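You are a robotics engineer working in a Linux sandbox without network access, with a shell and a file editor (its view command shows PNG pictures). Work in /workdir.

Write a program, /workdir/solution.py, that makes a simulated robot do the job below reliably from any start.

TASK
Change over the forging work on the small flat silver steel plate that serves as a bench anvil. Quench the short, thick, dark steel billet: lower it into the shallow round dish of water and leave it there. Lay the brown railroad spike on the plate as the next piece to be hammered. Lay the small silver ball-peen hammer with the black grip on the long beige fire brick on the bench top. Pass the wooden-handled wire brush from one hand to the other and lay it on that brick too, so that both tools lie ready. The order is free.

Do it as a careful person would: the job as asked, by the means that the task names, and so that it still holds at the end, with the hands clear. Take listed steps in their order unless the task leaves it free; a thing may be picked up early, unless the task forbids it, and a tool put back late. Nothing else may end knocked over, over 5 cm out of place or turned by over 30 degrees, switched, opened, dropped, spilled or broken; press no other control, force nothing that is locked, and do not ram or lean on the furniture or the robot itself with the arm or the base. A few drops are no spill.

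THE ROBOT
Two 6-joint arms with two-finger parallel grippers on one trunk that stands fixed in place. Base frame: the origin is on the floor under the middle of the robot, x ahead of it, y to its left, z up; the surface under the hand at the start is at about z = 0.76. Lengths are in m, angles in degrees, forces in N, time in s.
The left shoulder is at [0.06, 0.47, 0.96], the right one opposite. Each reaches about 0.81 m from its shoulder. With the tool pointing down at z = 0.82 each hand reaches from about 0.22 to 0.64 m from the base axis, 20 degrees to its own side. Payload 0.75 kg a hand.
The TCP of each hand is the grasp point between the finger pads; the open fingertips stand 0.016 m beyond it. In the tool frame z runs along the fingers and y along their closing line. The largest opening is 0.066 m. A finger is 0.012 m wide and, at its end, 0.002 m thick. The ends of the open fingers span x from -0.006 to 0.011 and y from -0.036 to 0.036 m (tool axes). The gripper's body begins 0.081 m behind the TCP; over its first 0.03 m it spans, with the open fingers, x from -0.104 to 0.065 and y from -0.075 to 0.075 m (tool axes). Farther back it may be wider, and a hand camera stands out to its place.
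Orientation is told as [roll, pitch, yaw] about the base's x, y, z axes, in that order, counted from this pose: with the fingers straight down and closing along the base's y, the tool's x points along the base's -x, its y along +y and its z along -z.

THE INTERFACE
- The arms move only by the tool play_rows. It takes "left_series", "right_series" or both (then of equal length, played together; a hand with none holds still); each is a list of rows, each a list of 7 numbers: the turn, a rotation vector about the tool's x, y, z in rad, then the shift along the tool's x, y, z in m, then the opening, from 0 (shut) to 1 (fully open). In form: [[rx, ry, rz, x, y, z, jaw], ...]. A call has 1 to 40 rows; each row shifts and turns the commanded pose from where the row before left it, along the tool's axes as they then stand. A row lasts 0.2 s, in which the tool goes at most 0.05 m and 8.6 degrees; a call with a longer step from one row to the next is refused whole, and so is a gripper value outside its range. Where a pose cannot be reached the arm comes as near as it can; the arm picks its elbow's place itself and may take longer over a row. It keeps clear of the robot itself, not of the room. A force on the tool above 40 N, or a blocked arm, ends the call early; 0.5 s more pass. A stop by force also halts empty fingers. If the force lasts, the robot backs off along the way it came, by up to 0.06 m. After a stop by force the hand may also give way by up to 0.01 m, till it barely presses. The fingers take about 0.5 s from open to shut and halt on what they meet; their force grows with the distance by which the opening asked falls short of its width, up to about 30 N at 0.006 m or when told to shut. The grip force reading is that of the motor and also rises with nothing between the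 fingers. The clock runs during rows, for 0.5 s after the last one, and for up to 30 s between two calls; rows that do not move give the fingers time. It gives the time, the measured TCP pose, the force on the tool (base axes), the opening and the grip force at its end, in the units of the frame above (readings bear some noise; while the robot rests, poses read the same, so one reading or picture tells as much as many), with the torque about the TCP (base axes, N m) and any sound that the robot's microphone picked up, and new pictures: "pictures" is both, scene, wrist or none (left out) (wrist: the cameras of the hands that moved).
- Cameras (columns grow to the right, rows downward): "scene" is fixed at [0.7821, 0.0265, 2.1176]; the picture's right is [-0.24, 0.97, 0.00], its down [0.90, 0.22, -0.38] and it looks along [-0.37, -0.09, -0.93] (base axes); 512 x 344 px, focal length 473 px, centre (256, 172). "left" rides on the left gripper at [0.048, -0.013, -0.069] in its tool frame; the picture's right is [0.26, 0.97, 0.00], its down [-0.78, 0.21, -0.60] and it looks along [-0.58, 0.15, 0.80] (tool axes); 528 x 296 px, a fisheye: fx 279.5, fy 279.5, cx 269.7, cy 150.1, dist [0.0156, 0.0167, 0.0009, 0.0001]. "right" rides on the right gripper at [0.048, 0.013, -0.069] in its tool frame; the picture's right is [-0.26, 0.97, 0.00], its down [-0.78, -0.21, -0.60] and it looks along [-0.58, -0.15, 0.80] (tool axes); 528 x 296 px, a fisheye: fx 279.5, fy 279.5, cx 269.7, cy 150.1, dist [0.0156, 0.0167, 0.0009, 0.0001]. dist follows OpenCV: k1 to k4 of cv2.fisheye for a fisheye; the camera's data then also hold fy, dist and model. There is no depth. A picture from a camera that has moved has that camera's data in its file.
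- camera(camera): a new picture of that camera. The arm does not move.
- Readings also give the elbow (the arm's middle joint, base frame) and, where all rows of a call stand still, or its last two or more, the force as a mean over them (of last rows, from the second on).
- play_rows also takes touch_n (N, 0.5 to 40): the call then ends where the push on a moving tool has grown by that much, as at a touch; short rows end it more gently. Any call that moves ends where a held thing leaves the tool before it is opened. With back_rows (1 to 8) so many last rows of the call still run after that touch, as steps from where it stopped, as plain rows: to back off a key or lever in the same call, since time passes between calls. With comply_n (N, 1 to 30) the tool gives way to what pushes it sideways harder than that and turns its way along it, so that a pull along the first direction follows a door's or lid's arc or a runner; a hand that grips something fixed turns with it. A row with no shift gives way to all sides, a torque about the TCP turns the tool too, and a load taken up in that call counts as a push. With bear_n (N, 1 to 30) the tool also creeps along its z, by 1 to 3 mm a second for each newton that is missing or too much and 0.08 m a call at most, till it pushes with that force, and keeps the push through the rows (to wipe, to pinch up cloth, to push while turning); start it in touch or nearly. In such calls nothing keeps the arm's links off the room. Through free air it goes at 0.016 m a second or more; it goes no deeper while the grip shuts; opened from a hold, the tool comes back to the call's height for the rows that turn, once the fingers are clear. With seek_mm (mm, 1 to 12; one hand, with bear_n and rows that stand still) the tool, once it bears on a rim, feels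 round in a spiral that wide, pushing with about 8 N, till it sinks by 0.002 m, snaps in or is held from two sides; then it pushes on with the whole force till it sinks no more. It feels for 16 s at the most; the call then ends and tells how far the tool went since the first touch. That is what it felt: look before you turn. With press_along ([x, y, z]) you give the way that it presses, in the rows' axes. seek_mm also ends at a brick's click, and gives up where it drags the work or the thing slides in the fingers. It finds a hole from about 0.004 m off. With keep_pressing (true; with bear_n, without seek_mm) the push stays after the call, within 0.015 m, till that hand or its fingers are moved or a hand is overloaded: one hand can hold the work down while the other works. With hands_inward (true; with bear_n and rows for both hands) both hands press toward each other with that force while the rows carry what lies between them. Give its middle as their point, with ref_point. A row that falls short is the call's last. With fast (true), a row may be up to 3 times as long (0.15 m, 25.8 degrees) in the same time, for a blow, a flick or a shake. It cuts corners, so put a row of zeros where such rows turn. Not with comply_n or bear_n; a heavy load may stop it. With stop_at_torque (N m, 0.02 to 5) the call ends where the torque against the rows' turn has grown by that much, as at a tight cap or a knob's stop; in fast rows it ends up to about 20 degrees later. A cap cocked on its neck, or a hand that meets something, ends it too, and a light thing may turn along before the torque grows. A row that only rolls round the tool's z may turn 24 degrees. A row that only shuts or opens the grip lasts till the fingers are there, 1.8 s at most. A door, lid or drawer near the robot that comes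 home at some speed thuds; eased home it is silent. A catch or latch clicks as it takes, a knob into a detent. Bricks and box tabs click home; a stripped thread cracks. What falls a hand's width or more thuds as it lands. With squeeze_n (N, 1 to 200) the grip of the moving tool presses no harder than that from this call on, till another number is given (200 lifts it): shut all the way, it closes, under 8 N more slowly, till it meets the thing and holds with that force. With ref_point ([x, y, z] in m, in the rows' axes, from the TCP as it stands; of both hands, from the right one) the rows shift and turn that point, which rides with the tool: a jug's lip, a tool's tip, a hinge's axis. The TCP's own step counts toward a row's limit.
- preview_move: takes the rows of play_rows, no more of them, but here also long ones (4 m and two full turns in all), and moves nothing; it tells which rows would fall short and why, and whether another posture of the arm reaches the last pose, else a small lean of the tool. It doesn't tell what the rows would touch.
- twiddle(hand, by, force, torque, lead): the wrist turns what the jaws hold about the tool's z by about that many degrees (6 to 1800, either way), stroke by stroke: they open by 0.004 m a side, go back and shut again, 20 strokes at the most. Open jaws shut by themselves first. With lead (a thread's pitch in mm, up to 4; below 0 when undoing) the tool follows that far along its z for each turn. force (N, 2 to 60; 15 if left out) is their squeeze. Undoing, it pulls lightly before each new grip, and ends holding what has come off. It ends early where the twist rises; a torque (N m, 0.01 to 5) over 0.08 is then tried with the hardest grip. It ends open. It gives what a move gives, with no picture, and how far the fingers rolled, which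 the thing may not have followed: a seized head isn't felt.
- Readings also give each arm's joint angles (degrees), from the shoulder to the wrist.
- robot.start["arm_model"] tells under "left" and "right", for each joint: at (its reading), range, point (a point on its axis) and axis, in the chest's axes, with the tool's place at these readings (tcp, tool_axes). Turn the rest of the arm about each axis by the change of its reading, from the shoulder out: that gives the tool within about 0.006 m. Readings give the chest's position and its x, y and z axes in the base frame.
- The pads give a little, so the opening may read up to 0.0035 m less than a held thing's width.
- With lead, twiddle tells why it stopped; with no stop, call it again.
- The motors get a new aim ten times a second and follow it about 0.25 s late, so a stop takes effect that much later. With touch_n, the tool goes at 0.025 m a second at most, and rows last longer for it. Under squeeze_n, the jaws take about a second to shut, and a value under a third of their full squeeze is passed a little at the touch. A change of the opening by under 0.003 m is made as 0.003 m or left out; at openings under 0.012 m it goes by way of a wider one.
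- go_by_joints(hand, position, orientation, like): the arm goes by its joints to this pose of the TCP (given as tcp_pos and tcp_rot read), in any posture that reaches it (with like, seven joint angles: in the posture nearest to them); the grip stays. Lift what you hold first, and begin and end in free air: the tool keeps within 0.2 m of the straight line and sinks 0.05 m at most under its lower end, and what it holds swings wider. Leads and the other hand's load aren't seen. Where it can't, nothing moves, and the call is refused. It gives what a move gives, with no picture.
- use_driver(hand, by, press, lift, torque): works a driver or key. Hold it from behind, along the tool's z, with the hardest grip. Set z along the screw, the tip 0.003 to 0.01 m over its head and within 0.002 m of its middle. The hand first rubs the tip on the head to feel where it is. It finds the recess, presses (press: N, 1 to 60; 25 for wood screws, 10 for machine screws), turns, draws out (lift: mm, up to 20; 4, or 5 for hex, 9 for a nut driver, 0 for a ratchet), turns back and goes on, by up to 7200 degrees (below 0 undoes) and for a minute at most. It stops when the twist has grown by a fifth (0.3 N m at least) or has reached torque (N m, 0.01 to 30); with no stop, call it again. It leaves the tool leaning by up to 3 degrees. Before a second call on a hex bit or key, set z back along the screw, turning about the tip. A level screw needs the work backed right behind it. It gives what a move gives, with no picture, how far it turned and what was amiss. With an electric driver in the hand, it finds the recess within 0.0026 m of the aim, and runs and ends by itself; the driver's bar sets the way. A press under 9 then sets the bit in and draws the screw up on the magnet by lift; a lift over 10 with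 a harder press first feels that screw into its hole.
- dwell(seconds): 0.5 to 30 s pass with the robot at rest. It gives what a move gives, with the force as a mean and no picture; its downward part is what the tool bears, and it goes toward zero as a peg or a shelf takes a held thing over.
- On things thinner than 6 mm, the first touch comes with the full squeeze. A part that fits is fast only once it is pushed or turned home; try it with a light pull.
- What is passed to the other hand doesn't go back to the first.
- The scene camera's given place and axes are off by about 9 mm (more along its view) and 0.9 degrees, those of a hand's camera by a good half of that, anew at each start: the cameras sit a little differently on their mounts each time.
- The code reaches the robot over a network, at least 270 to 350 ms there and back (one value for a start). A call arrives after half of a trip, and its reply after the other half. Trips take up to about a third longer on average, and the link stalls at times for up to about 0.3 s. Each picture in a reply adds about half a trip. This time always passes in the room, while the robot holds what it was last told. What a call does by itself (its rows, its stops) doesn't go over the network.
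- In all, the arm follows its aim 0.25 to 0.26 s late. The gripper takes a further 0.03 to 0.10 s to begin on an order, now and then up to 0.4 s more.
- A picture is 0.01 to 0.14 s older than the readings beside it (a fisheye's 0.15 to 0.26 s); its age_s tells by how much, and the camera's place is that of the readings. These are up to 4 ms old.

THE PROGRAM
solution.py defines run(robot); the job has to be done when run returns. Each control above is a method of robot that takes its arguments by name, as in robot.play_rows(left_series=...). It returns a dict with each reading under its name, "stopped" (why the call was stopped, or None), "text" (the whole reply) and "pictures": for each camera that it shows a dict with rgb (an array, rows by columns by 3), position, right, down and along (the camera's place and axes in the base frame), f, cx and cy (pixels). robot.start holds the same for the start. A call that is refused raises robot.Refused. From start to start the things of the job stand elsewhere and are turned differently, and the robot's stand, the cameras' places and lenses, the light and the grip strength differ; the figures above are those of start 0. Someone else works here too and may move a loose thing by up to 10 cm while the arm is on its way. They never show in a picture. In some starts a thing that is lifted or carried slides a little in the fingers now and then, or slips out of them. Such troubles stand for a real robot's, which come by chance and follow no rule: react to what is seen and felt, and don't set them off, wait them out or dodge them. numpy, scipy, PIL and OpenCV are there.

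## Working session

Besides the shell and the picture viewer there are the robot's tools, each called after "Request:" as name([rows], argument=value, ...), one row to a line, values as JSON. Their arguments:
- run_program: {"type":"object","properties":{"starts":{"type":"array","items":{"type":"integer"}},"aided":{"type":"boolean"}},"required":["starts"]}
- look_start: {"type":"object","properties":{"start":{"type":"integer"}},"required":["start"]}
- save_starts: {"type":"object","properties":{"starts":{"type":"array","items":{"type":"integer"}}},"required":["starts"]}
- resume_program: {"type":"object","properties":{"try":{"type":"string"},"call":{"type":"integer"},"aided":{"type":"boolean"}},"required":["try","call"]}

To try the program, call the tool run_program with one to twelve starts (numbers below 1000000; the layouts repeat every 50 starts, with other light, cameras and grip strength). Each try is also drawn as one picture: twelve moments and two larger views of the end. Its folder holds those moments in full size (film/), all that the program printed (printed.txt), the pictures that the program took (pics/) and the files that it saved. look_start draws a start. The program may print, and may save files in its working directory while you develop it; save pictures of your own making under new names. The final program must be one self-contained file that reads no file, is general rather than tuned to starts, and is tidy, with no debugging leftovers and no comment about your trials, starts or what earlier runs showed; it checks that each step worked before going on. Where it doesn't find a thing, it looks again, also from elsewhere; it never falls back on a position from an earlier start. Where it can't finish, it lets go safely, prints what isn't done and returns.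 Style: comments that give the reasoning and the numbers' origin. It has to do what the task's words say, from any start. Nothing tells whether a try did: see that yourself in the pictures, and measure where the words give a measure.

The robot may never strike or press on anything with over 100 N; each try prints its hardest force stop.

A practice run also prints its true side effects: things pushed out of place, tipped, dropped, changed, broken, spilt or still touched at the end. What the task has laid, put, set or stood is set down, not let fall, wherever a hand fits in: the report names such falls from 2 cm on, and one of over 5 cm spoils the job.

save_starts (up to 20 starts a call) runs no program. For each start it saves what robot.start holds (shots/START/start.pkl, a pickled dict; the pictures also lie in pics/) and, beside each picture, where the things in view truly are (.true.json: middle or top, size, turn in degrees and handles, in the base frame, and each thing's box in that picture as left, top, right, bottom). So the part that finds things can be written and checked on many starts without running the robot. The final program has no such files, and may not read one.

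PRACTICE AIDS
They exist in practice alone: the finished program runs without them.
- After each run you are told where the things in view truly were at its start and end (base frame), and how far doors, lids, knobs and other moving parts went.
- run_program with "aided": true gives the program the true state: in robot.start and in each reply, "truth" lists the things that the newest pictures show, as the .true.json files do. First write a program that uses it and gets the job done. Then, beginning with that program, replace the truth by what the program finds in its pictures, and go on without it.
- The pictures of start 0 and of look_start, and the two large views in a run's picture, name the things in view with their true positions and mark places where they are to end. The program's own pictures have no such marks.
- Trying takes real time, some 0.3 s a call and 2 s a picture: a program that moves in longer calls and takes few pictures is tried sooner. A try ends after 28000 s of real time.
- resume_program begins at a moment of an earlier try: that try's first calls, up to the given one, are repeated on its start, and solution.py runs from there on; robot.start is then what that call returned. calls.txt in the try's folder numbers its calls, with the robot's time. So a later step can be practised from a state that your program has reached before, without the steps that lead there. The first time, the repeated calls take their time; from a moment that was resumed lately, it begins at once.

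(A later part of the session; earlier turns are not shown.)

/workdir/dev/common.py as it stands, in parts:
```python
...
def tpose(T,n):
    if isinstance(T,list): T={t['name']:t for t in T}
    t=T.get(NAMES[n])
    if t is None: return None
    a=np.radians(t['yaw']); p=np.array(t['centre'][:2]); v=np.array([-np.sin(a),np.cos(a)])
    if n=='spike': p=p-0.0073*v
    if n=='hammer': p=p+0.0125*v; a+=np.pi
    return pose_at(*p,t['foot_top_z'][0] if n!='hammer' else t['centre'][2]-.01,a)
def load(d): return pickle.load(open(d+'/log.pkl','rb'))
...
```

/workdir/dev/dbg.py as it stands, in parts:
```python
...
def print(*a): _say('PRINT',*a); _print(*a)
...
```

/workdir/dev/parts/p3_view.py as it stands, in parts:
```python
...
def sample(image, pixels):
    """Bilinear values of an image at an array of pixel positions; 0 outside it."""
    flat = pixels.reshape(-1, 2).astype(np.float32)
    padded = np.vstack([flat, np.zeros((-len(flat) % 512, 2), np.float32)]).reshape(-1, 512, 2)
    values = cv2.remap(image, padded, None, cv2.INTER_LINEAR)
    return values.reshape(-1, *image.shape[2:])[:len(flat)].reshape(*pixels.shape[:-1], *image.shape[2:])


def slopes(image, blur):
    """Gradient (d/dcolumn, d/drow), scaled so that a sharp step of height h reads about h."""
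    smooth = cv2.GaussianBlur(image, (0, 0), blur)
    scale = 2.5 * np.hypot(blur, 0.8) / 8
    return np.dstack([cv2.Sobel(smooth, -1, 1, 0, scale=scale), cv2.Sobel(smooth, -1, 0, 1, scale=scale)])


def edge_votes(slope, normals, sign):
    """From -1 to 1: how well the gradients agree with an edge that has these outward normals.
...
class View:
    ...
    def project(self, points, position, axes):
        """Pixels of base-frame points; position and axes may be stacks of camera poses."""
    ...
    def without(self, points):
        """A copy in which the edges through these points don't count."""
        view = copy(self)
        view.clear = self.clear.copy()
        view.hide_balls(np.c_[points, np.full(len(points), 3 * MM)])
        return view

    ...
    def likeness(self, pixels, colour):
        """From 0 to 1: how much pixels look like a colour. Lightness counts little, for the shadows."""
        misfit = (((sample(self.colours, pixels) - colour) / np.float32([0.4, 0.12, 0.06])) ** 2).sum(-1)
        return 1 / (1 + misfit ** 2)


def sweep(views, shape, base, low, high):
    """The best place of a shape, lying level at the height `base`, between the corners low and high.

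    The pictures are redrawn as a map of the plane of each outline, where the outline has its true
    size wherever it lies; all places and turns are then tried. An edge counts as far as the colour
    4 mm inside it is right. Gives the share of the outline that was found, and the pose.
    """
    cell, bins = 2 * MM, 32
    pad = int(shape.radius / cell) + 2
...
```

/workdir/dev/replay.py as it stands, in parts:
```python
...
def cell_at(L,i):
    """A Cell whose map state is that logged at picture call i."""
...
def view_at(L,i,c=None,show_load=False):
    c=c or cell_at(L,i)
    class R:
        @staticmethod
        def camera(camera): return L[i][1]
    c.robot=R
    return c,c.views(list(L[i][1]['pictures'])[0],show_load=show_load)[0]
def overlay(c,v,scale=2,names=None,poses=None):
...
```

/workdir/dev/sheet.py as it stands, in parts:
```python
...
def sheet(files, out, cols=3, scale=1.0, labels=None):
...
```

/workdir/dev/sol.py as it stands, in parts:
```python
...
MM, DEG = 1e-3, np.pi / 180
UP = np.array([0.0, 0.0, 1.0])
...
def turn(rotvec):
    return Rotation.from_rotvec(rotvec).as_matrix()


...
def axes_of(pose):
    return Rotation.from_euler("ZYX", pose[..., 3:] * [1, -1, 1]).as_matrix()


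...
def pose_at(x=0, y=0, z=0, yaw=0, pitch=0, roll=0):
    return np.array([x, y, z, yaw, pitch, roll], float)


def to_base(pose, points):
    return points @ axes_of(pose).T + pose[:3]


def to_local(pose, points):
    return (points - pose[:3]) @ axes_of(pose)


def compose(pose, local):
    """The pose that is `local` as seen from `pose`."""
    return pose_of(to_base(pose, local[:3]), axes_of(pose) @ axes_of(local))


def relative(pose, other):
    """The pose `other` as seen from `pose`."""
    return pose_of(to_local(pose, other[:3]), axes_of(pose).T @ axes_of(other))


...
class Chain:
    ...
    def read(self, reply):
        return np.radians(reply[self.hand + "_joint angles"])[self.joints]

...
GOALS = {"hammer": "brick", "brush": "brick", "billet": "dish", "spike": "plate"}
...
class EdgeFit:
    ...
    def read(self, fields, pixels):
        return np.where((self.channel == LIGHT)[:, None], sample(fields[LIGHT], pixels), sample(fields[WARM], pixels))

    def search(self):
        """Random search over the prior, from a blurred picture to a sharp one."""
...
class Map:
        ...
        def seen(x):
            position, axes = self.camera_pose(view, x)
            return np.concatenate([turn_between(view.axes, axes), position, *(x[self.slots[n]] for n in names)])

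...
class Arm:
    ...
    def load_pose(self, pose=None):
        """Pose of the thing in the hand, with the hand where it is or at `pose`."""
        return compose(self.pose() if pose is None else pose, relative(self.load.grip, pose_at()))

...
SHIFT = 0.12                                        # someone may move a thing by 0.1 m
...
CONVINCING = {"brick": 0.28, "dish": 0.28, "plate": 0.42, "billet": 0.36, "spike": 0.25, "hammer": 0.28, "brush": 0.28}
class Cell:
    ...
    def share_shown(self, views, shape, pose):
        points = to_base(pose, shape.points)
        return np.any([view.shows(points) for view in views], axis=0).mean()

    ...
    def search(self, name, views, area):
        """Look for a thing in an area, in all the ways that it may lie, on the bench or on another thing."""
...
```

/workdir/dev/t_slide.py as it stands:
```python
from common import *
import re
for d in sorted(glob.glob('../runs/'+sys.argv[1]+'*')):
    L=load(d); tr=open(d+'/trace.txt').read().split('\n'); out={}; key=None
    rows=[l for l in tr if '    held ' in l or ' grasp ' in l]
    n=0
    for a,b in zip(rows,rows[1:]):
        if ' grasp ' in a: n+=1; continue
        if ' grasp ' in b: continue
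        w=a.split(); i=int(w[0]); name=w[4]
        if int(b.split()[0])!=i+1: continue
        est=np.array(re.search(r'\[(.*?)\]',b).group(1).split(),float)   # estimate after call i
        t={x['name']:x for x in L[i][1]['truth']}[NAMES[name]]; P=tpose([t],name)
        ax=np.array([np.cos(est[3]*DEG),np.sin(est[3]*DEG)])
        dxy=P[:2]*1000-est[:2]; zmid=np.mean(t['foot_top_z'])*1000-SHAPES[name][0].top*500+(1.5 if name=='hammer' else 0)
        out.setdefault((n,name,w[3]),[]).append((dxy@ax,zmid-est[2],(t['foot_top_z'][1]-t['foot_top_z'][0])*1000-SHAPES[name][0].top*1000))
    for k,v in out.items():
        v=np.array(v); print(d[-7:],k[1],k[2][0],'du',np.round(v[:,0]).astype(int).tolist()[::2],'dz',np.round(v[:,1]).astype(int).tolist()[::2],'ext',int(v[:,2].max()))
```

```bash
cd /workdir/dev && python3 - <<'EOF'
import re
p='parts/p3_view.py'; s=open(p).read()
i=s.index('def sweep(')
s=s[:i]+'''def sweep(views, shape, frame, low, high, swing=np.pi):
    """The best place of a shape on the xy plane of a frame: between two corners, turned by `swing` at most.

    The pictures are redrawn as a map of the plane of each outline, where the outline has its true
    size wherever it lies; all places and turns are then tried. An edge counts as far as the colour
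    4 mm inside it is right. Gives the share of the outline that was found, and the pose.
    """
    cell, bins = 2 * MM, 32
    pad = int(shape.radius / cell) + 2
    rows, cols = (round((b - a) / cell) + 1 for a, b in zip(low, high))
    x, y = np.meshgrid(*(a + cell * np.arange(-pad, n + pad) for a, n in zip(low, (rows, cols))), indexing="ij")
    directions = np.arange(bins) * 2 * np.pi / bins
    normals = np.stack([np.cos(directions), np.sin(directions)], -1).astype(np.float32)
    maps = []
    for o in shape.outlines:
        plane = to_base(frame, np.dstack([x, y, np.full_like(x, o.points[0, 2])]))
        total, seen_by = np.zeros((bins, *x.shape), np.float32), 0
        for view in views:
            pixels = view.project(plane, view.position, view.axes)
            slope = slopes(sample(cv2.GaussianBlur(view.channels[o.channel], (0, 0), 0.6), pixels), 0.8)
            like = cv2.blur(view.likeness(pixels, o.colour), (2, 2))
            clear = cv2.erode(sample(view.clear, pixels), np.ones((3, 3)))
            for layer, normal in zip(total, normals):
                votes = edge_votes(slope, normal[::-1], o.sign)
                layer += np.minimum(votes, votes * np.roll(like, np.round(2 * normal).astype(int), (0, 1))) * clear
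            seen_by = seen_by + clear
        maps.append(total / np.maximum(seen_by, 1))
    best, pose, swing = -np.inf, None, min(swing, shape.period / 2)
    for yaw in np.arange(-swing, swing + 1e-6, 2.5 * DEG):
        total, rot = np.zeros((rows, cols), np.float32), turn(UP * yaw)[:2]
        for o, votes in zip(shape.outlines, maps):
            cells = np.round(o.points @ rot.T / cell).astype(int) + pad
            facing = np.round((np.arctan2(o.normals[:, 1], o.normals[:, 0]) + yaw) * bins / 2 / np.pi)
            for (i, j), k in zip(cells, facing.astype(int) % bins):
                total += votes[k, i:i + rows, j:j + cols]
        i, j = np.unravel_index(total.argmax(), total.shape)
        if total[i, j] > best:
            best, pose = total[i, j], pose_at(low[0] + i * cell, low[1] + j * cell, 0, yaw)
    return best / len(shape.points), compose(frame, pose)
'''
open(p,'w').write(s)
EOF
cat > t_moved.py <<'EOF'
from replay import *
import re
rng=np.random.default_rng(0)
def others(c,n,views):
    for o,sh in c.map.shapes.items():
        if o!=n: views=[v.without(to_base(c.map[o],sh.points)) for v in views]
    return views
def loc(c,n,views,p):
    sh=c.map.shapes[n]; f,q=sweep(views,sh,p,(-.006,-.006),(.006,.006),2.5*DEG); s=c.share_shown(views,sh,q)
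    return f/max(s,.05),s
res={}
for d in sorted(glob.glob('../runs/'+sys.argv[1]+'*')):
    L=load(d); tr=open(d+'/trace.txt').read().split('\n')
    for l in tr:
        m=re.search(r'seems_moved (\w+) (\w+) (.*)',l)
        if not m: continue
        i=int(l.split()[0]); n=m.group(1); idx=[i] if n in GOALS else [i-1,i]
        c=cell_at(L,idx[0]); vs=[view_at(L,k,c)[1] for k in idx]; vo=others(c,n,vs)
        p=c.map[n]; t,s=loc(c,n,vo,p); out=[]
        for k in range(12):
            a=rng.uniform(0,6.28); r=rng.uniform(.03,.1)
            # the thing is truly at p; the map would have had it elsewhere
            out.append(loc(c,n,vo,p+pose_at(r*np.cos(a),r*np.sin(a),0,rng.uniform(-10,10)*DEG))[0])
        print(d[-7:],i,n,m.group(3),f'true {t:.2f} share {s:.2f} moved',np.round(np.sort(out)[::-1][:4]*100).astype(int),flush=True)
        res.setdefault(n,[]).append((t,max(out)))
for n,v in res.items(): v=np.array(v); print(n,np.round(np.sort(v[:,0])*100),np.round(np.sort(v[:,1])[::-1][:5]*100))
EOF
time python3 t_moved.py 012 | tail -100 | cut -c1-170
```

```text
_start1 15 hammer [(86, 0.33)] true 0.41 share 0.42 moved [12  5  5  3]
_start1 30 brick [(26, 0.49), (35, 0.66)] true 0.51 share 0.37 moved [17 12 10  4]
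_start1 51 brush [(96, 0.45)] true 0.47 share 0.59 moved [5 4 4 2]
_start1 75 brick [(15, 0.77), (113, 0.47)] true 0.42 share 0.59 moved [21 17 15  9]
_start1 91 billet [(52, 0.4)] true 0.31 share 0.73 moved [15  6  5  2]
_start1 99 dish [(53, 0.37), (168, 0.5)] true 0.49 share 0.72 moved [10  2  2  1]
_start1 113 spike [(71, 0.29)] true 0.30 share 0.63 moved [12  2  0  0]
_start1 129 plate [(21, 0.57), (29, 0.23)] true 0.43 share 0.49 moved [16 16 15 13]
start12 15 hammer [(84, 0.29)] true 0.41 share 0.42 moved [12 11 11  6]
start12 33 brick [(24, 0.48), (70, 0.76)] true 0.60 share 0.60 moved [14 12 10  2]
start12 57 brush [(101, 0.49)] true 0.58 share 0.62 moved [17 11  2  0]
start12 88 brick [(12, 0.62), (88, 0.64)] true 0.64 share 0.72 moved [62  9  1  0]
start12 106 billet [(53, 0.4)] true 0.29 share 0.74 moved [17 12 11 11]
start12 126 dish [(54, 0.44), (51, 0.44)] true 0.44 share 0.33 moved [8 7 7 6]
start12 145 spike [(80, 0.21)] true 0.22 share 0.72 moved [5 2 1 1]
start12 166 plate [(23, 0.55), (10, 0.8)] true 0.56 share 0.43 moved [3 2 2 1]
start15 15 hammer [(85, 0.36)] true 0.45 share 0.42 moved [16 12  7  6]
start15 30 brick [(26, 0.11), (42, 0.68)] true 0.40 share 0.42 moved [15 11  4  3]
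start15 50 brush [(97, 0.48)] true 0.49 share 0.59 moved [26 19  3  2]
start15 78 brick [(16, 0.31), (87, 0.67)] true 0.54 share 0.46 moved [36 17 12 12]
start15 94 billet [(50, 0.69)] true 0.53 share 0.70 moved [19 11 10 10]
start15 103 dish [(22, 0.65), (22, 0.81)] true 0.56 share 0.21 moved [17  5  4  1]
start15 119 spike [(71, 0.45)] true 0.47 share 0.64 moved [23 21  9  2]
start15 126 plate [(22, 0.72), (6, 0.44)] true 0.59 share 0.41 moved [17  7  4  3]
_start2 15 hammer [(89, 0.31)] true 0.39 share 0.44 moved [27 13  9  9]
_start2 30 brick [(26, 0.22), (59, 0.61)] true 0.40 share 0.58 moved [5 5 5 1]
_start2 52 brush [(103, 0.42)] true 0.49 share 0.65 moved [29  3  1  0]
_start2 78 brick [(17, 0.51), (76, 0.69)] true 0.43 share 0.52 moved [12  4  1  1]
_start2 93 billet [(64, 0.29)] true 0.22 share 0.86 moved [19 18 10  8]
_start2 126 billet [(61, 0.34)] true 0.37 share 1.00 moved [19 16 14 10]
_start2 150 dish [(59, 0.4), (108, 0.33)] true 0.44 share 0.55 moved [7 5 5 2]
_start2 172 spike [(71, 0.45)] true 0.48 share 0.65 moved [2 1 1 1]
_start2 179 plate [(22, 0.7), (5, 0.32)] true 0.60 share 0.38 moved [29  8  5  5]
start23 15 hammer [(85, 0.33)] true 0.36 share 0.41 moved [13 11  8  7]
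start23 30 brick [(29, 0.46), (36, 0.02)] true 0.21 share 0.51 moved [15 11  2  2]
start23 58 brush [(100, 0.55)] true 0.54 share 0.62 moved [49 38 36 19]
start23 83 brick [(20, 0.57), (95, 0.64)] true 0.52 share 0.48 moved [25 22 16 16]
start23 97 billet [(52, 0.58)] true 0.44 share 0.74 moved [21 10  8  4]
start23 119 billet [(51, 0.37)] true 0.29 share 0.79 moved [32 19  8  7]
start23 134 dish [(41, 0.68), (66, 0.55)] true 0.42 share 0.48 moved [ 1  0 -1 -1]
start23 153 spike [(73, 0.4)] true 0.43 share 0.65 moved [1 1 1 1]
start23 172 plate [(23, 0.79), (13, 0.63)] true 0.62 share 0.41 moved [26 17 16 11]
start35 17 hammer [(91, 0.32)] true 0.42 share 0.44 moved [19  9  8  8]
start35 32 brick [(25, 0.39), (93, 0.81)] true 0.63 share 0.65 moved [17 16 14 12]
start35 52 brush [(152, 0.55)] true 0.62 share 0.76 moved [35 12  9  8]
start35 76 brick [(31, 0.56), (43, 0.73)] true 0.56 share 0.28 moved [16  8  2  1]
start35 92 billet [(51, 0.34)] true 0.31 share 0.74 moved [6 5 4 3]
start35 107 dish [(37, 0.48), (60, 0.44)] true 0.36 share 0.29 moved [9 5 2 2]
start35 124 spike [(69, 0.3)] true 0.31 share 0.59 moved [11  4  0  0]
start35 142 plate [(19, 0.56), (7, 0.26)] true 0.50 share 0.36 moved [47 31 18 17]
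_start4 15 hammer [(84, 0.31)] true 0.44 share 0.42 moved [18 14 14 10]
_start4 33 brick [(36, 0.58), (63, 0.29)] true 0.38 share 0.70 moved [17 10  8  2]
_start4 59 brush [(147, 0.0)] true -0.02 share 0.86 moved [7 2 2 1]
_start4 69 brush [(149, 0.52)] true 0.59 share 0.82 moved [22 19 13 12]
_start4 91 brush [(146, 0.17)] true 0.27 share 0.84 moved [22 21 17 10]
_start4 122 brick [(24, 0.1), (113, 0.41)] true 0.32 share 0.59 moved [11 10  9  6]
_start4 143 billet [(49, 0.34)] true 0.26 share 0.67 moved [21 10 10 10]
_start4 161 dish [(34, 0.68), (41, 0.72)] true 0.60 share 0.22 moved [14  6  6  4]
_start4 178 spike [(67, 0.56)] true 0.69 share 0.58 moved [39 12  0  0]
_start4 187 plate [(16, 0.42), (17, 0.83)] true 0.52 share 0.38 moved [13  8  6  4]
_start5 15 hammer [(84, 0.27)] true 0.39 share 0.42 moved [17 17 14 12]
_start5 30 brick [(26, 0.44), (53, 0.63)] true 0.49 share 0.44 moved [31 25 11 10]
_start5 48 hammer [(86, 0.29)] true 0.31 share 0.42 moved [12 12 11 10]
_start5 63 brick [(25, 0.48), (56, 0.64)] true 0.52 share 0.44 moved [22 22  7  5]
_start5 86 brush [(101, 0.41)] true 0.47 share 0.48 moved [27 25 17  6]
_start5 110 brick [(12, 0.83), (102, 0.47)] true 0.43 share 0.52 moved [13  9  8  5]
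_start5 127 billet [(57, 0.38)] true 0.31 share 0.89 moved [38 29 23 19]
_start5 144 dish [(39, 0.57), (126, 0.39)] true 0.36 share 0.62 moved [ 5  4  0 -1]
_start5 160 spike [(68, 0.55)] true 0.59 share 0.61 moved [20  0  0  0]
_start5 167 plate [(21, 0.85), (14, 0.88)] true 0.71 share 0.34 moved [18 15 15 14]
_start7 15 hammer [(85, 0.31)] true 0.40 share 0.42 moved [21 13 12 11]
_start7 31 brick [(31, 0.38), (98, 0.39)] true 0.49 share 0.64 moved [16 15 14 11]
_start7 56 brush [(104, 0.45)] true 0.47 share 0.56 moved [4 1 1 1]
_start7 79 brick [(22, 0.69), (128, 0.55)] true 0.54 share 0.72 moved [27 11  7  4]
_start7 94 billet [(61, 0.4)] true 0.37 share 0.88 moved [23 13 13 12]
_start7 109 dish [(63, 0.31), (71, 0.61)] true 0.48 share 0.55 moved [5 2 1 0]
_start7 125 spike [(81, 0.37)] true 0.43 share 0.71 moved [13 11  1  1]
_start7 141 plate [(30, 0.14), (15, 0.9)] true 0.39 share 0.41 moved [15 13  7  7]
_start9 15 hammer [(86, 0.33)] true 0.40 share 0.42 moved [10  8  7  6]
_start9 30 brick [(26, 0.64), (48, 0.64)] true 0.40 share 0.48 moved [20 14 12 10]
_start9 53 brush [(96, 0.47)] true 0.51 share 0.59 moved [41  5  4  2]
_start9 81 brick [(13, 0.64), (79, 0.69)] true 0.59 share 0.53 moved [34 28 19  9]
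_start9 93 billet [(50, 0.35)] true 0.28 share 0.71 moved [15 14 12 12]
_start9 112 dish [(54, 0.33), (137, 0.34)] true 0.39 share 0.64 moved [6 6 6 1]
_start9 133 spike [(77, 0.28)] true 0.29 share 0.68 moved [14  7  6  6]
_start9 149 plate [(9, 0.01), (4, 0.36)] true 0.48 share 0.27 moved [18  6  5  3]
hammer [31. 36. 39. 39. 40. 40. 41. 41. 42. 44. 45.] [27. 21. 19. 18. 17.]
brick [21. 32. 38. 40. 40. 40. 42. 43. 43. 49. 49. 51. 52. 52. 54. 54. 56. 59. 60. 63. 64.] [62. 36. 34. 31. 27.]
brush [-2. 27. 47. 47. 47. 49. 49. 51. 54. 58. 59. 62.] [49. 41. 35. 29. 27.]
billet [22. 26. 28. 29. 29. 31. 31. 31. 37. 37. 44. 53.] [38. 32. 23. 21. 21.]
dish [36. 36. 39. 42. 44. 44. 48. 49. 56. 60.] [17. 14. 10.  9.  8.]
spike [22. 29. 30. 31. 43. 43. 47. 48. 59. 69.] [39. 23. 20. 14. 13.]
plate [39. 43. 48. 50. 52. 56. 59. 60. 62. 71.] [47. 29. 26. 18. 18.]
real	0m23.937s
user	0m23.249s
sys	0m0.811s
```

```bash
cd /workdir/dev && cat > t_moved.py <<'EOF'
from replay import *
import re
rng=np.random.default_rng(0)
def others(c,n,views):
    for o,sh in c.map.shapes.items():
        if o!=n: views=[v.without(to_base(c.map[o],sh.points)) for v in views]
    return views
def loc(c,n,views,p):
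    sh=c.map.shapes[n]; f,q=sweep(views,sh,p,(-.01,-.01),(.01,.01),5*DEG); s=c.share_shown(views,sh,q)
    return f,max(s,.35)
res={}
for d in sorted(glob.glob('../runs/'+sys.argv[1]+'*')):
    L=load(d); tr=open(d+'/trace.txt').read().split('\n')
    for l in tr:
        m=re.search(r'seems_moved (\w+) (\w+) (.*)',l)
        if not m: continue
        i=int(l.split()[0]); n=m.group(1); idx=[i] if n in GOALS else [i-1,i]
        c=cell_at(L,idx[0]); vs=[view_at(L,k,c)[1] for k in idx]; vo=others(c,n,vs)
        p=c.map[n]; t,s=loc(c,n,vo,p); out=[]
        rival,q=sweep(vo,c.map.shapes[n],p,(-SHIFT,-SHIFT),(SHIFT,SHIFT))
        for k in range(16):
            a=rng.uniform(0,6.28) if k>5 else p[3]+np.pi*k; r=rng.uniform(.025,.1)
            f,sh=loc(c,n,vo,p+pose_at(r*np.cos(a),r*np.sin(a),0,rng.uniform(-5,5)*DEG))
            out.append(f/rival if f/sh>.55*CONVINCING[n] else 0)
        res.setdefault(n,[]).append((t/rival,t/s,max(out)))
        if t/rival<.95: print(d[-7:],i,n,f'{t:.2f} {rival:.2f} share {s:.2f}',relative(p,q)[:4]*[1e3,1e3,1e3,57.3])
for n,v in res.items(): v=np.array(v); print(n,'ratio',np.round(np.sort(v[:,0])[:5]*100),'abs',np.round(np.sort(v[:,1])[:3]*100),'moved',np.round(np.sort(v[:,2])[::-1][:12]*100))
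EOF
time python3 t_moved.py 012 | tail -100 | cut -c1-200
```

```text
_start1 129 plate 0.21 0.25 share 0.49 [-96.   14.    0.   17.5]
_start4 59 brush 0.01 0.42 share 0.93 [-112.   -74.     0.     7.5]
_start4 91 brush 0.23 0.26 share 0.84 [-120.  -74.   -0.   10.]
_start4 122 brick 0.19 0.28 share 0.59 [ -0.  -18.   -0.   -2.5]
_start5 86 brush 0.23 0.24 share 0.48 [24. -0. -0. -0.]
_start9 149 plate 0.13 0.14 share 0.35 [ 76.  120.    0.   52.5]
hammer ratio [96. 97. 97. 97. 98.] abs [31. 39. 39.] moved [76. 69. 63. 62. 62. 59. 55. 52. 52. 49. 46.]
brick ratio [ 69. 100. 100. 100. 100.] abs [21. 32. 38.] moved [86. 84. 81. 80. 75. 73. 71. 68. 67. 67. 64. 62.]
brush ratio [ 1. 88. 95. 96. 96.] abs [ 1. 27. 47.] moved [102. 100.  94.  93.  91.  91.  89.  87.  82.  80.  71.  34.]
billet ratio [ 98.  99. 100. 100. 102.] abs [22. 26. 28.] moved [104.  97.  83.  77.  75.  73.  68.  63.  49.  48.  41.   0.]
dish ratio [100. 100. 100. 100. 100.] abs [30. 34. 36.] moved [49. 46.  0.  0.  0.  0.  0.  0.  0.  0.]
spike ratio [100. 100. 100. 100. 100.] abs [22. 29. 30.] moved [92. 87. 79. 78. 72. 67. 57. 46. 33.  0.]
plate ratio [83. 92. 96. 98. 99.] abs [38. 39. 43.] moved [95. 90. 89. 85. 76. 64. 61. 60. 55.  0.]
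real	0m35.998s
user	0m35.833s
sys	0m0.346s
```

```bash
cd /workdir/dev && cat > t_slip.py <<'EOF'
from replay import *
import re
ims=[];lab=[]
for d in sorted(glob.glob('../runs/'+sys.argv[1]+'*')):
    L=load(d); tr=open(d+'/trace.txt').read().split('\n'); line=d[-7:]; seen=set()
    for l in tr:
        m=re.search(r'seems_moved (brick|dish|plate) ',l)
        if not m: continue
        i=int(l.split()[0]); c=cell_at(L,i-1); a=[a for a in c.arms if a.load][0]; n=a.load.name
        if n in seen: continue
        seen.add(n)
        vs=[view_at(L,k,c,True)[1] for k in (i-1,i)]
        P=a.load_pose(); T=tpose(L[i][1]['truth'],n); du=to_local(P,T[:3])[0]
        H=m.group(1); TH=tpose(L[i][1]['truth'],H)
        if TH is not None: du-=(TH-c.map[H])[:2]@axes_of(P)[:2,0]
        line+=f' | {n} {du*1000:3.0f}:'
        for V in (vs[:1],vs):
            f,q=sweep(V,a.load.shape,P,(-.03,-.002),(.03,.002),0); line+=f' {relative(P,q)[0]*1000:3.0f} ({f/c.share_shown(V,a.load.shape,q):.2f})'
        if len(sys.argv)>2 and n==sys.argv[2]: ims.append(overlay(c,vs[0],1,names=['x'],poses=[(a.load.shape,P,(0,255,0))])); lab.append(d[-7:])
    print(line)
if ims: sheet(ims[:9],'a.png',cols=3,scale=.8,labels=lab)
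EOF
python3 t_slip.py 012 billet
```

```text
_start1 | hammer  -3:  10 (0.18)  -2 (0.24) | brush   2: -20 (0.02)   2 (0.24) | billet   2:   4 (0.33)   0 (0.29) | spike  -0:  10 (0.37)   6 (0.35)
start12 | hammer  -2:   6 (0.18)  -6 (0.23) | brush   4:  10 (0.02)  10 (0.15) | billet   2:   4 (0.27)   4 (0.27) | spike   1:   2 (0.26)   2 (0.26)
start15 | hammer   1:   6 (0.19)   4 (0.19) | brush  14:   6 (0.04)   8 (0.18) | billet   4:   6 (0.17)   6 (0.19) | spike  -0:   8 (0.30)   8 (0.30)
_start2 | hammer   3:  10 (0.21)   8 (0.16) | brush  -1: -30 (0.50) -30 (0.37) | billet   1:  -6 (0.25)  -6 (0.24) | spike   1: -12 (0.36) -12 (0.36)
start23 | hammer  -2:   8 (0.16)   2 (0.15) | brush   0: -16 (0.54)  -6 (0.42) | billet  -3:  -8 (0.21)  -8 (0.26) | spike  -1:  -8 (0.34)  -8 (0.33)
start35 | hammer   1:   8 (0.16)   4 (0.23) | brush  -3:  30 (0.30)  30 (0.28) | billet   3:  -6 (0.42)  -6 (0.43) | spike   0:  -4 (0.42)  -4 (0.42)
_start4 | hammer   2:  -2 (0.17)   4 (0.23) | brush  -7: -24 (0.34)  -6 (0.39) | billet  -3:  -8 (0.27)  -8 (0.27) | spike   2:  -4 (0.40)  -4 (0.39)
_start5 | hammer  -4:  16 (0.12)  -6 (0.18) | brush   2: -30 (0.02)  -2 (0.18) | billet   2:  -4 (0.31)  -4 (0.27) | spike  -0:   4 (0.26)   2 (0.26)
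_start7 | hammer  -0:   4 (0.18)   2 (0.25) | brush   2:  -0 (0.06)   2 (0.35) | billet   2:  -2 (0.37)  -2 (0.37) | spike   1:   8 (0.17)   4 (0.18)
_start9 | hammer   5:  22 (0.11)   8 (0.13) | brush   4: -30 (0.57) -30 (0.39) | billet   3:  -4 (0.22)  -4 (0.24) | spike  -1:   6 (0.11)   6 (0.08)
```

View /workdir/dev/a.png

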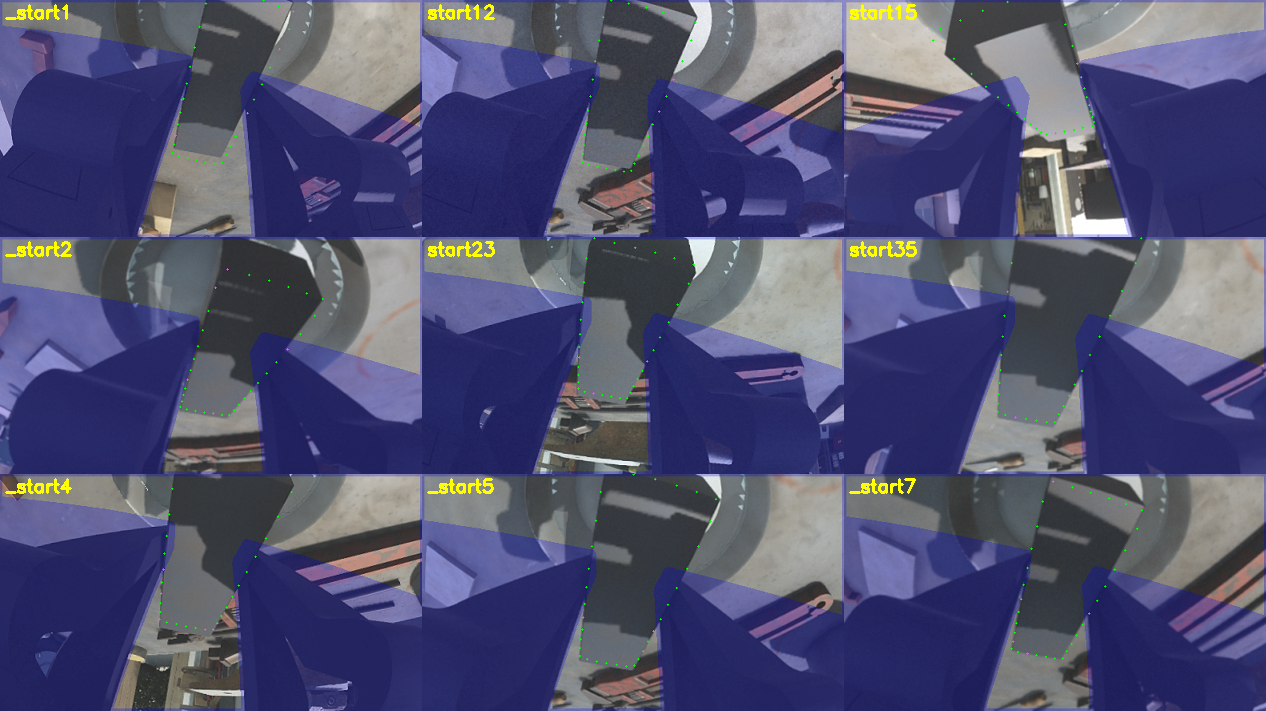

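```bash
cd /workdir/dev && python3 t_slide.py 012 | grep -E "start15|start9|start4|start7" | cut -c1-200; grep -E "held|grasp|hand_over|deliver|check_load" ../runs/012_start15/trace.txt | cut -c1-150 | sed -n 12,50p
```

```text
start15 hammer r du [-4, -3, -3, -4] dz [-1, -1, -1, -2] ext 7
start15 brush l du [2, 1, 2, 2, 12, 12, 12, 13] dz [0, -1, 0, -1, -2, 0, 0, 0] ext 9
start15 brush r du [13, 13, 14, 15, 15] dz [0, 1, 1, 2, 1] ext 12
start15 billet r du [3, 3, 3, 4] dz [0, 1, 1, 1] ext 4
start15 spike r du [-2, -3, -3, -3] dz [0, 0, 1, 1] ext 7
_start4 hammer r du [1, 5, 5, 7, 6, 6, 5] dz [-2, -2, -2, -5, -6, -6, -6] ext 8
_start4 brush l du [-4] dz [1] ext 3
_start4 brush l du [11, 10, -1, -1, -15, -14, -14] dz [-32, -34, -12, -12, -7, -8, -6] ext 141
_start4 brush r du [-14, -15, -14, -3, -3, -3, -3, -3] dz [-6, -6, -7, -4, -4, -4, -4, -4] ext 81
_start4 billet l du [-6, -5, -5, -6] dz [0, 1, 1, 1] ext 5
_start4 spike l du [-2, 1, 1, 1, 1] dz [-2, 0, 0, 0, 0] ext 8
_start7 hammer r du [-5, -3, -3, -4, -4, -5, -4] dz [-2, -2, -2, -2, -2, -2, -1] ext 14
_start7 brush l du [5, 4, 4, 3, 6, 6, 6] dz [-1, 0, 2, 0, -2, -1, -2] ext 6
_start7 brush r du [6, 6, 6, 5, 5] dz [-2, -2, -2, -2, -2] ext 14
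_start7 billet l du [-4, -1, -1, -2, -3] dz [-1, -1, -1, 0, -1] ext 5
_start7 spike l du [8, 5, 5, 6, 5, 5, 6] dz [0, 0, 0, -1, 0, 0, 0] ext 12
_start9 hammer r du [2, 6, 6, 6] dz [-2, 0, 0, 0] ext 8
_start9 brush l du [-1, -4, -3, -3, 4, 5, 5, 5] dz [0, 0, 0, 1, 4, 4, 4, 4] ext 11
_start9 brush r du [5, 5, 6, 1, 2] dz [4, 4, 4, 5, 5] ext 20
_start9 billet l du [2, 3, 4, 3, 4, 4, 2, 3] dz [0, -1, -1, 0, 0, 0, 0, 0] ext 6
_start9 spike l du [1, -2, -2, 0, -1, -2] dz [0, 0, 0, -1, 0, 0] ext 10
 50 t0 > grasp left brush [5 0 37 0 35 0]
 55 t118 > hand_over left right
 56 t120     held left brush [268 53 760 -90 -0 -0] true [0.266, 0.055, 0.805] -89.0 1 [0.783, 0.827] w 0.0294
 57 t122     held left brush [266 57 785 -90 -1 -1] true [0.265, 0.052, 0.815] -90.0 0 [0.794, 0.835] w 0.0294
 58 t124     held left brush [265 54 795 -90 -0 -0] true [0.358, 0.018, 0.86] -90.0 2 [0.836, 0.884] w 0.0294
 59 t126     held left brush [358 19 841 -90 1 1] true [0.361, 0.015, 0.842] -90.0 2 [0.818, 0.867] w 0.0294
 60 t127     held left brush [361 16 823 -90 2 1] true [0.358, 0.018, 0.824] -90.0 0 [0.803, 0.845] w 0.0294
 61 t131     held left brush [358 20 804 -90 -0 -0] true [0.359, 0.018, 0.824] -90.0 0 [0.803, 0.845] w 0.0294
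 62 t0     held left brush [358 20 805 -90 0 -0] true [0.359, 0.018, 0.824] -90.0 0 [0.803, 0.845] w 0.0294
 63 t0     held left brush [358 20 805 -90 0 -0] true [0.359, 0.018, 0.824] -90.0 0 [0.803, 0.845] w 0.0294
 63 t0   check_load [4 0 34 0 35 0] [16 2 35 -0 35 0]
 64 t136     held left brush [357 31 804 -90 0 -0] true [0.359, 0.018, 0.824] -90.0 0 [0.803, 0.844] w 0.0294
 65 t137     held left brush [357 30 805 -90 0 -0] true [0.359, 0.018, 0.824] -90.0 0 [0.803, 0.844] w 0.0294
 66 t140     held left brush [357 30 804 -90 0 -0] true [0.359, 0.018, 0.823] -90.0 0 [0.803, 0.844] w 0.0294
 67 t141     held left brush [357 30 804 -90 0 -0] true [0.359, 0.018, 0.823] -90.0 0 [0.803, 0.844] w 0.0294
 68 t143     held left brush [357 30 804 -90 0 -0] true [0.359, 0.018, 0.823] -90.0 0 [0.803, 0.844] w 0.0294
 69 t144     held left brush [357 30 804 -90 0 -0] true [0.359, 0.018, 0.823] -90.0 0 [0.802, 0.844] w 0.0294
 70 t146     held left brush [357 30 803 -90 0 -0] true [0.359, 0.017, 0.823] -91.0 0 [0.802, 0.843] w 0.0294
 71 t148     held right brush [356 30 803 -90 0 -0] true [0.358, 0.017, 0.823] -91.0 0 [0.802, 0.843] w 0.0291
 72 t150     held right brush [355 30 802 -90 0 -0] true [0.358, 0.017, 0.823] -91.0 0 [0.802, 0.844] w 0.0291
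 73 t154     held right brush [355 30 802 -90 0 -0] true [0.358, 0.017, 0.823] -90.0 0 [0.802, 0.844] w 0.0291
 73 t154 > deliver right
 74 t157     held right brush [355 30 802 -90 0 -0] true [0.356, 0.014, 0.868] -91.0 2 [0.844, 0.893] w 0.0291
 75 t158     held right brush [354 26 848 -91 2 -1] true [0.36, 0.02, 0.889] -90.0 0 [0.869, 0.909] w 0.0291
 76 t164     held right brush [358 34 868 -90 -0 -0] true [0.618, -0.286, 0.91] -110.0 2 [0.885, 0.936] w 0.0291
 77 t0     held right brush [618 -270 889 -110 -2 0] true [0.617, -0.286, 0.911] -110.0 2 [0.885, 0.936] w 0.0291
 78 t0     held right brush [618 -270 889 -110 -2 0] true [0.617, -0.286, 0.911] -110.0 2 [0.885, 0.936] w 0.0291
 79 t167     held right brush [618 -270 889 -110 -2 0] true [0.621, -0.287, 0.891] -110.0 3 [0.865, 0.917] w 0.0291
 80 t168     held right brush [622 -271 870 -110 -3 1] true [0.619, -0.293, 0.867] -110.0 0 [0.847, 0.888] w 0.0291
 81 t172     held right brush [619 -278 846 -110 -0 0] true [0.619, -0.293, 0.844] -111.0 1 [0.824, 0.865] w 0.0291
 94 t0 > grasp right billet [7 0 22 0 35 0]
 98 t206 > deliver right
 99 t209     held right billet [419 -81 768 90 0 0] true [0.415, -0.085, 0.808] -90.0 2 [0.796, 0.821] w 0.0276
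100 t210     held right billet [411 -88 797 90 -2 2] true [0.418, -0.081, 0.831] -90.0 1 [0.82, 0.843] w 0.0276
101 t214     held right billet [414 -83 820 90 -1 1] true [0.481, 0.076, 0.851] -121.0 2 [0.838, 0.864] w 0.0276
102 t0     held right billet [475 76 839 59 1 -1] true [0.481, 0.076, 0.851] -121.0 2 [0.838, 0.864] w 0.0276
103 t0     held right billet [475 76 839 59 1 -1] true [0.481, 0.076, 0.851] -121.0 2 [0.838, 0.864] w 0.0276
104 t218     held right billet [475 76 839 59 1 -1] true [0.482, 0.079, 0.818] -121.0 3 [0.804, 0.831] w 0.0276
105 t219     held right billet [477 79 806 59 2 -1] true [0.479, 0.074, 0.796] -121.0 1 [0.784, 0.808] w 0.0276
```

```bash
cd /workdir/dev && grep -h check_load ../runs/012*/trace.txt; cat > t_load.py <<'EOF'
from replay import *
ims=[];lab=[]
for s in (15,9,35):
    d=f'../runs/012_start{s}'; L=load(d)
    i=[int(l.split()[0]) for l in open(d+'/trace.txt') if 'check_load' in l][0]
    c=cell_at(L,i-1); a=c.arms[0]; P=a.load_pose(); T=tpose(L[i][1]['truth'],'brush'); T[2]=P[2]
    vs=[view_at(L,k,c,True)[1] for k in (i-1,i)]
    ims.append(overlay(c,vs[0],1.2,names=['x'],poses=[(a.load.shape,P,(0,255,0))]))
    im=overlay(c,vs[1],3,names=['x'],poses=[(a.load.shape,P,(0,255,0))]); q=(vs[1].project(P[:3],vs[1].position,vs[1].axes)*3).astype(int)
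    ims.append(im[max(q[1]-175,0):q[1]+180,max(q[0]-310,0):q[0]+310].copy()); lab+=[s,s]
sheet(ims,'a.png',cols=2,scale=1,labels=lab)
EOF
python3 t_load.py
```

```text
 61 t0   check_load [5 0 35 0 35 -0] [7 1 35 0 35 -0]
 72 t0   check_load [3 0 43 0 35 0] [4 -0 42 -0 34 0]
 63 t0   check_load [4 0 34 0 35 0] [16 2 35 -0 35 0]
 65 t0   check_load [3 0 36 0 35 -0] [5 -1 39 0 34 0]
 68 t0   check_load [4 0 36 0 35 -0] [5 -1 37 1 36 -1]
 62 t0   check_load [100 0 37 180 35 0] [97 -3 46 179 30 -0]
109 t0   check_load [101 0 37 180 35 0] [95 3 20 178 49 1]
 97 t0   check_load [5 0 37 0 35 -0] [5 2 37 -0 34 -0]
 66 t0   check_load [5 0 37 0 35 -0] [6 2 35 -0 36 1]
 66 t0   check_load [5 0 35 0 35 0] [12 -0 38 0 32 0]Traceback (most recent call last):
  File "/workdir/dev/t_load.py", line 10, in <module>
    ims.append(im[max(q[1]-175,0):q[1]+180,max(q[0]-310,0):q[0]+310].copy()); lab+=[s,s]
                      ~^^^
IndexError: index 1 is out of bounds for axis 0 with size 1
```

View /workdir/dev/a.png

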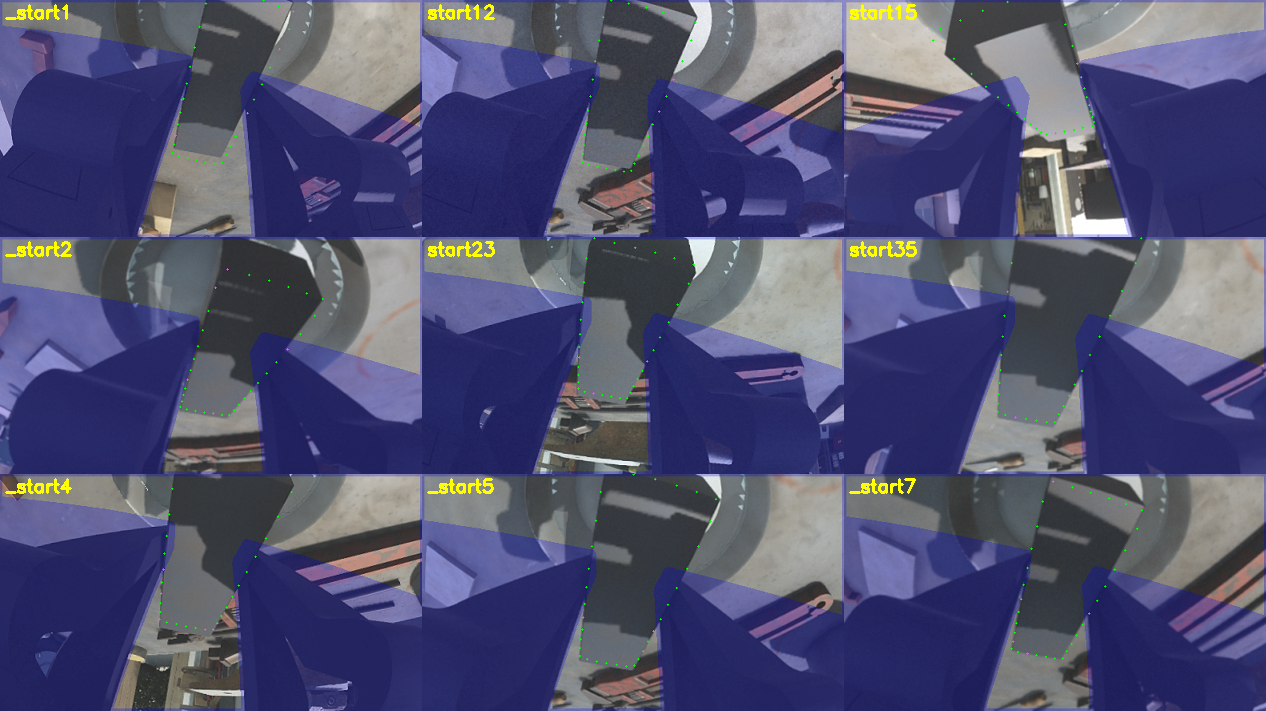

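```bash
cd /workdir/dev && sed -i 's/q=(vs\[1\].project(P\[:3\],vs\[1\].position,vs\[1\].axes)\*3)/q=(vs[1].project(P[None,:3],vs[1].position,vs[1].axes)[0]*3)/' t_load.py && python3 t_load.py
```

```text
(no output)
```

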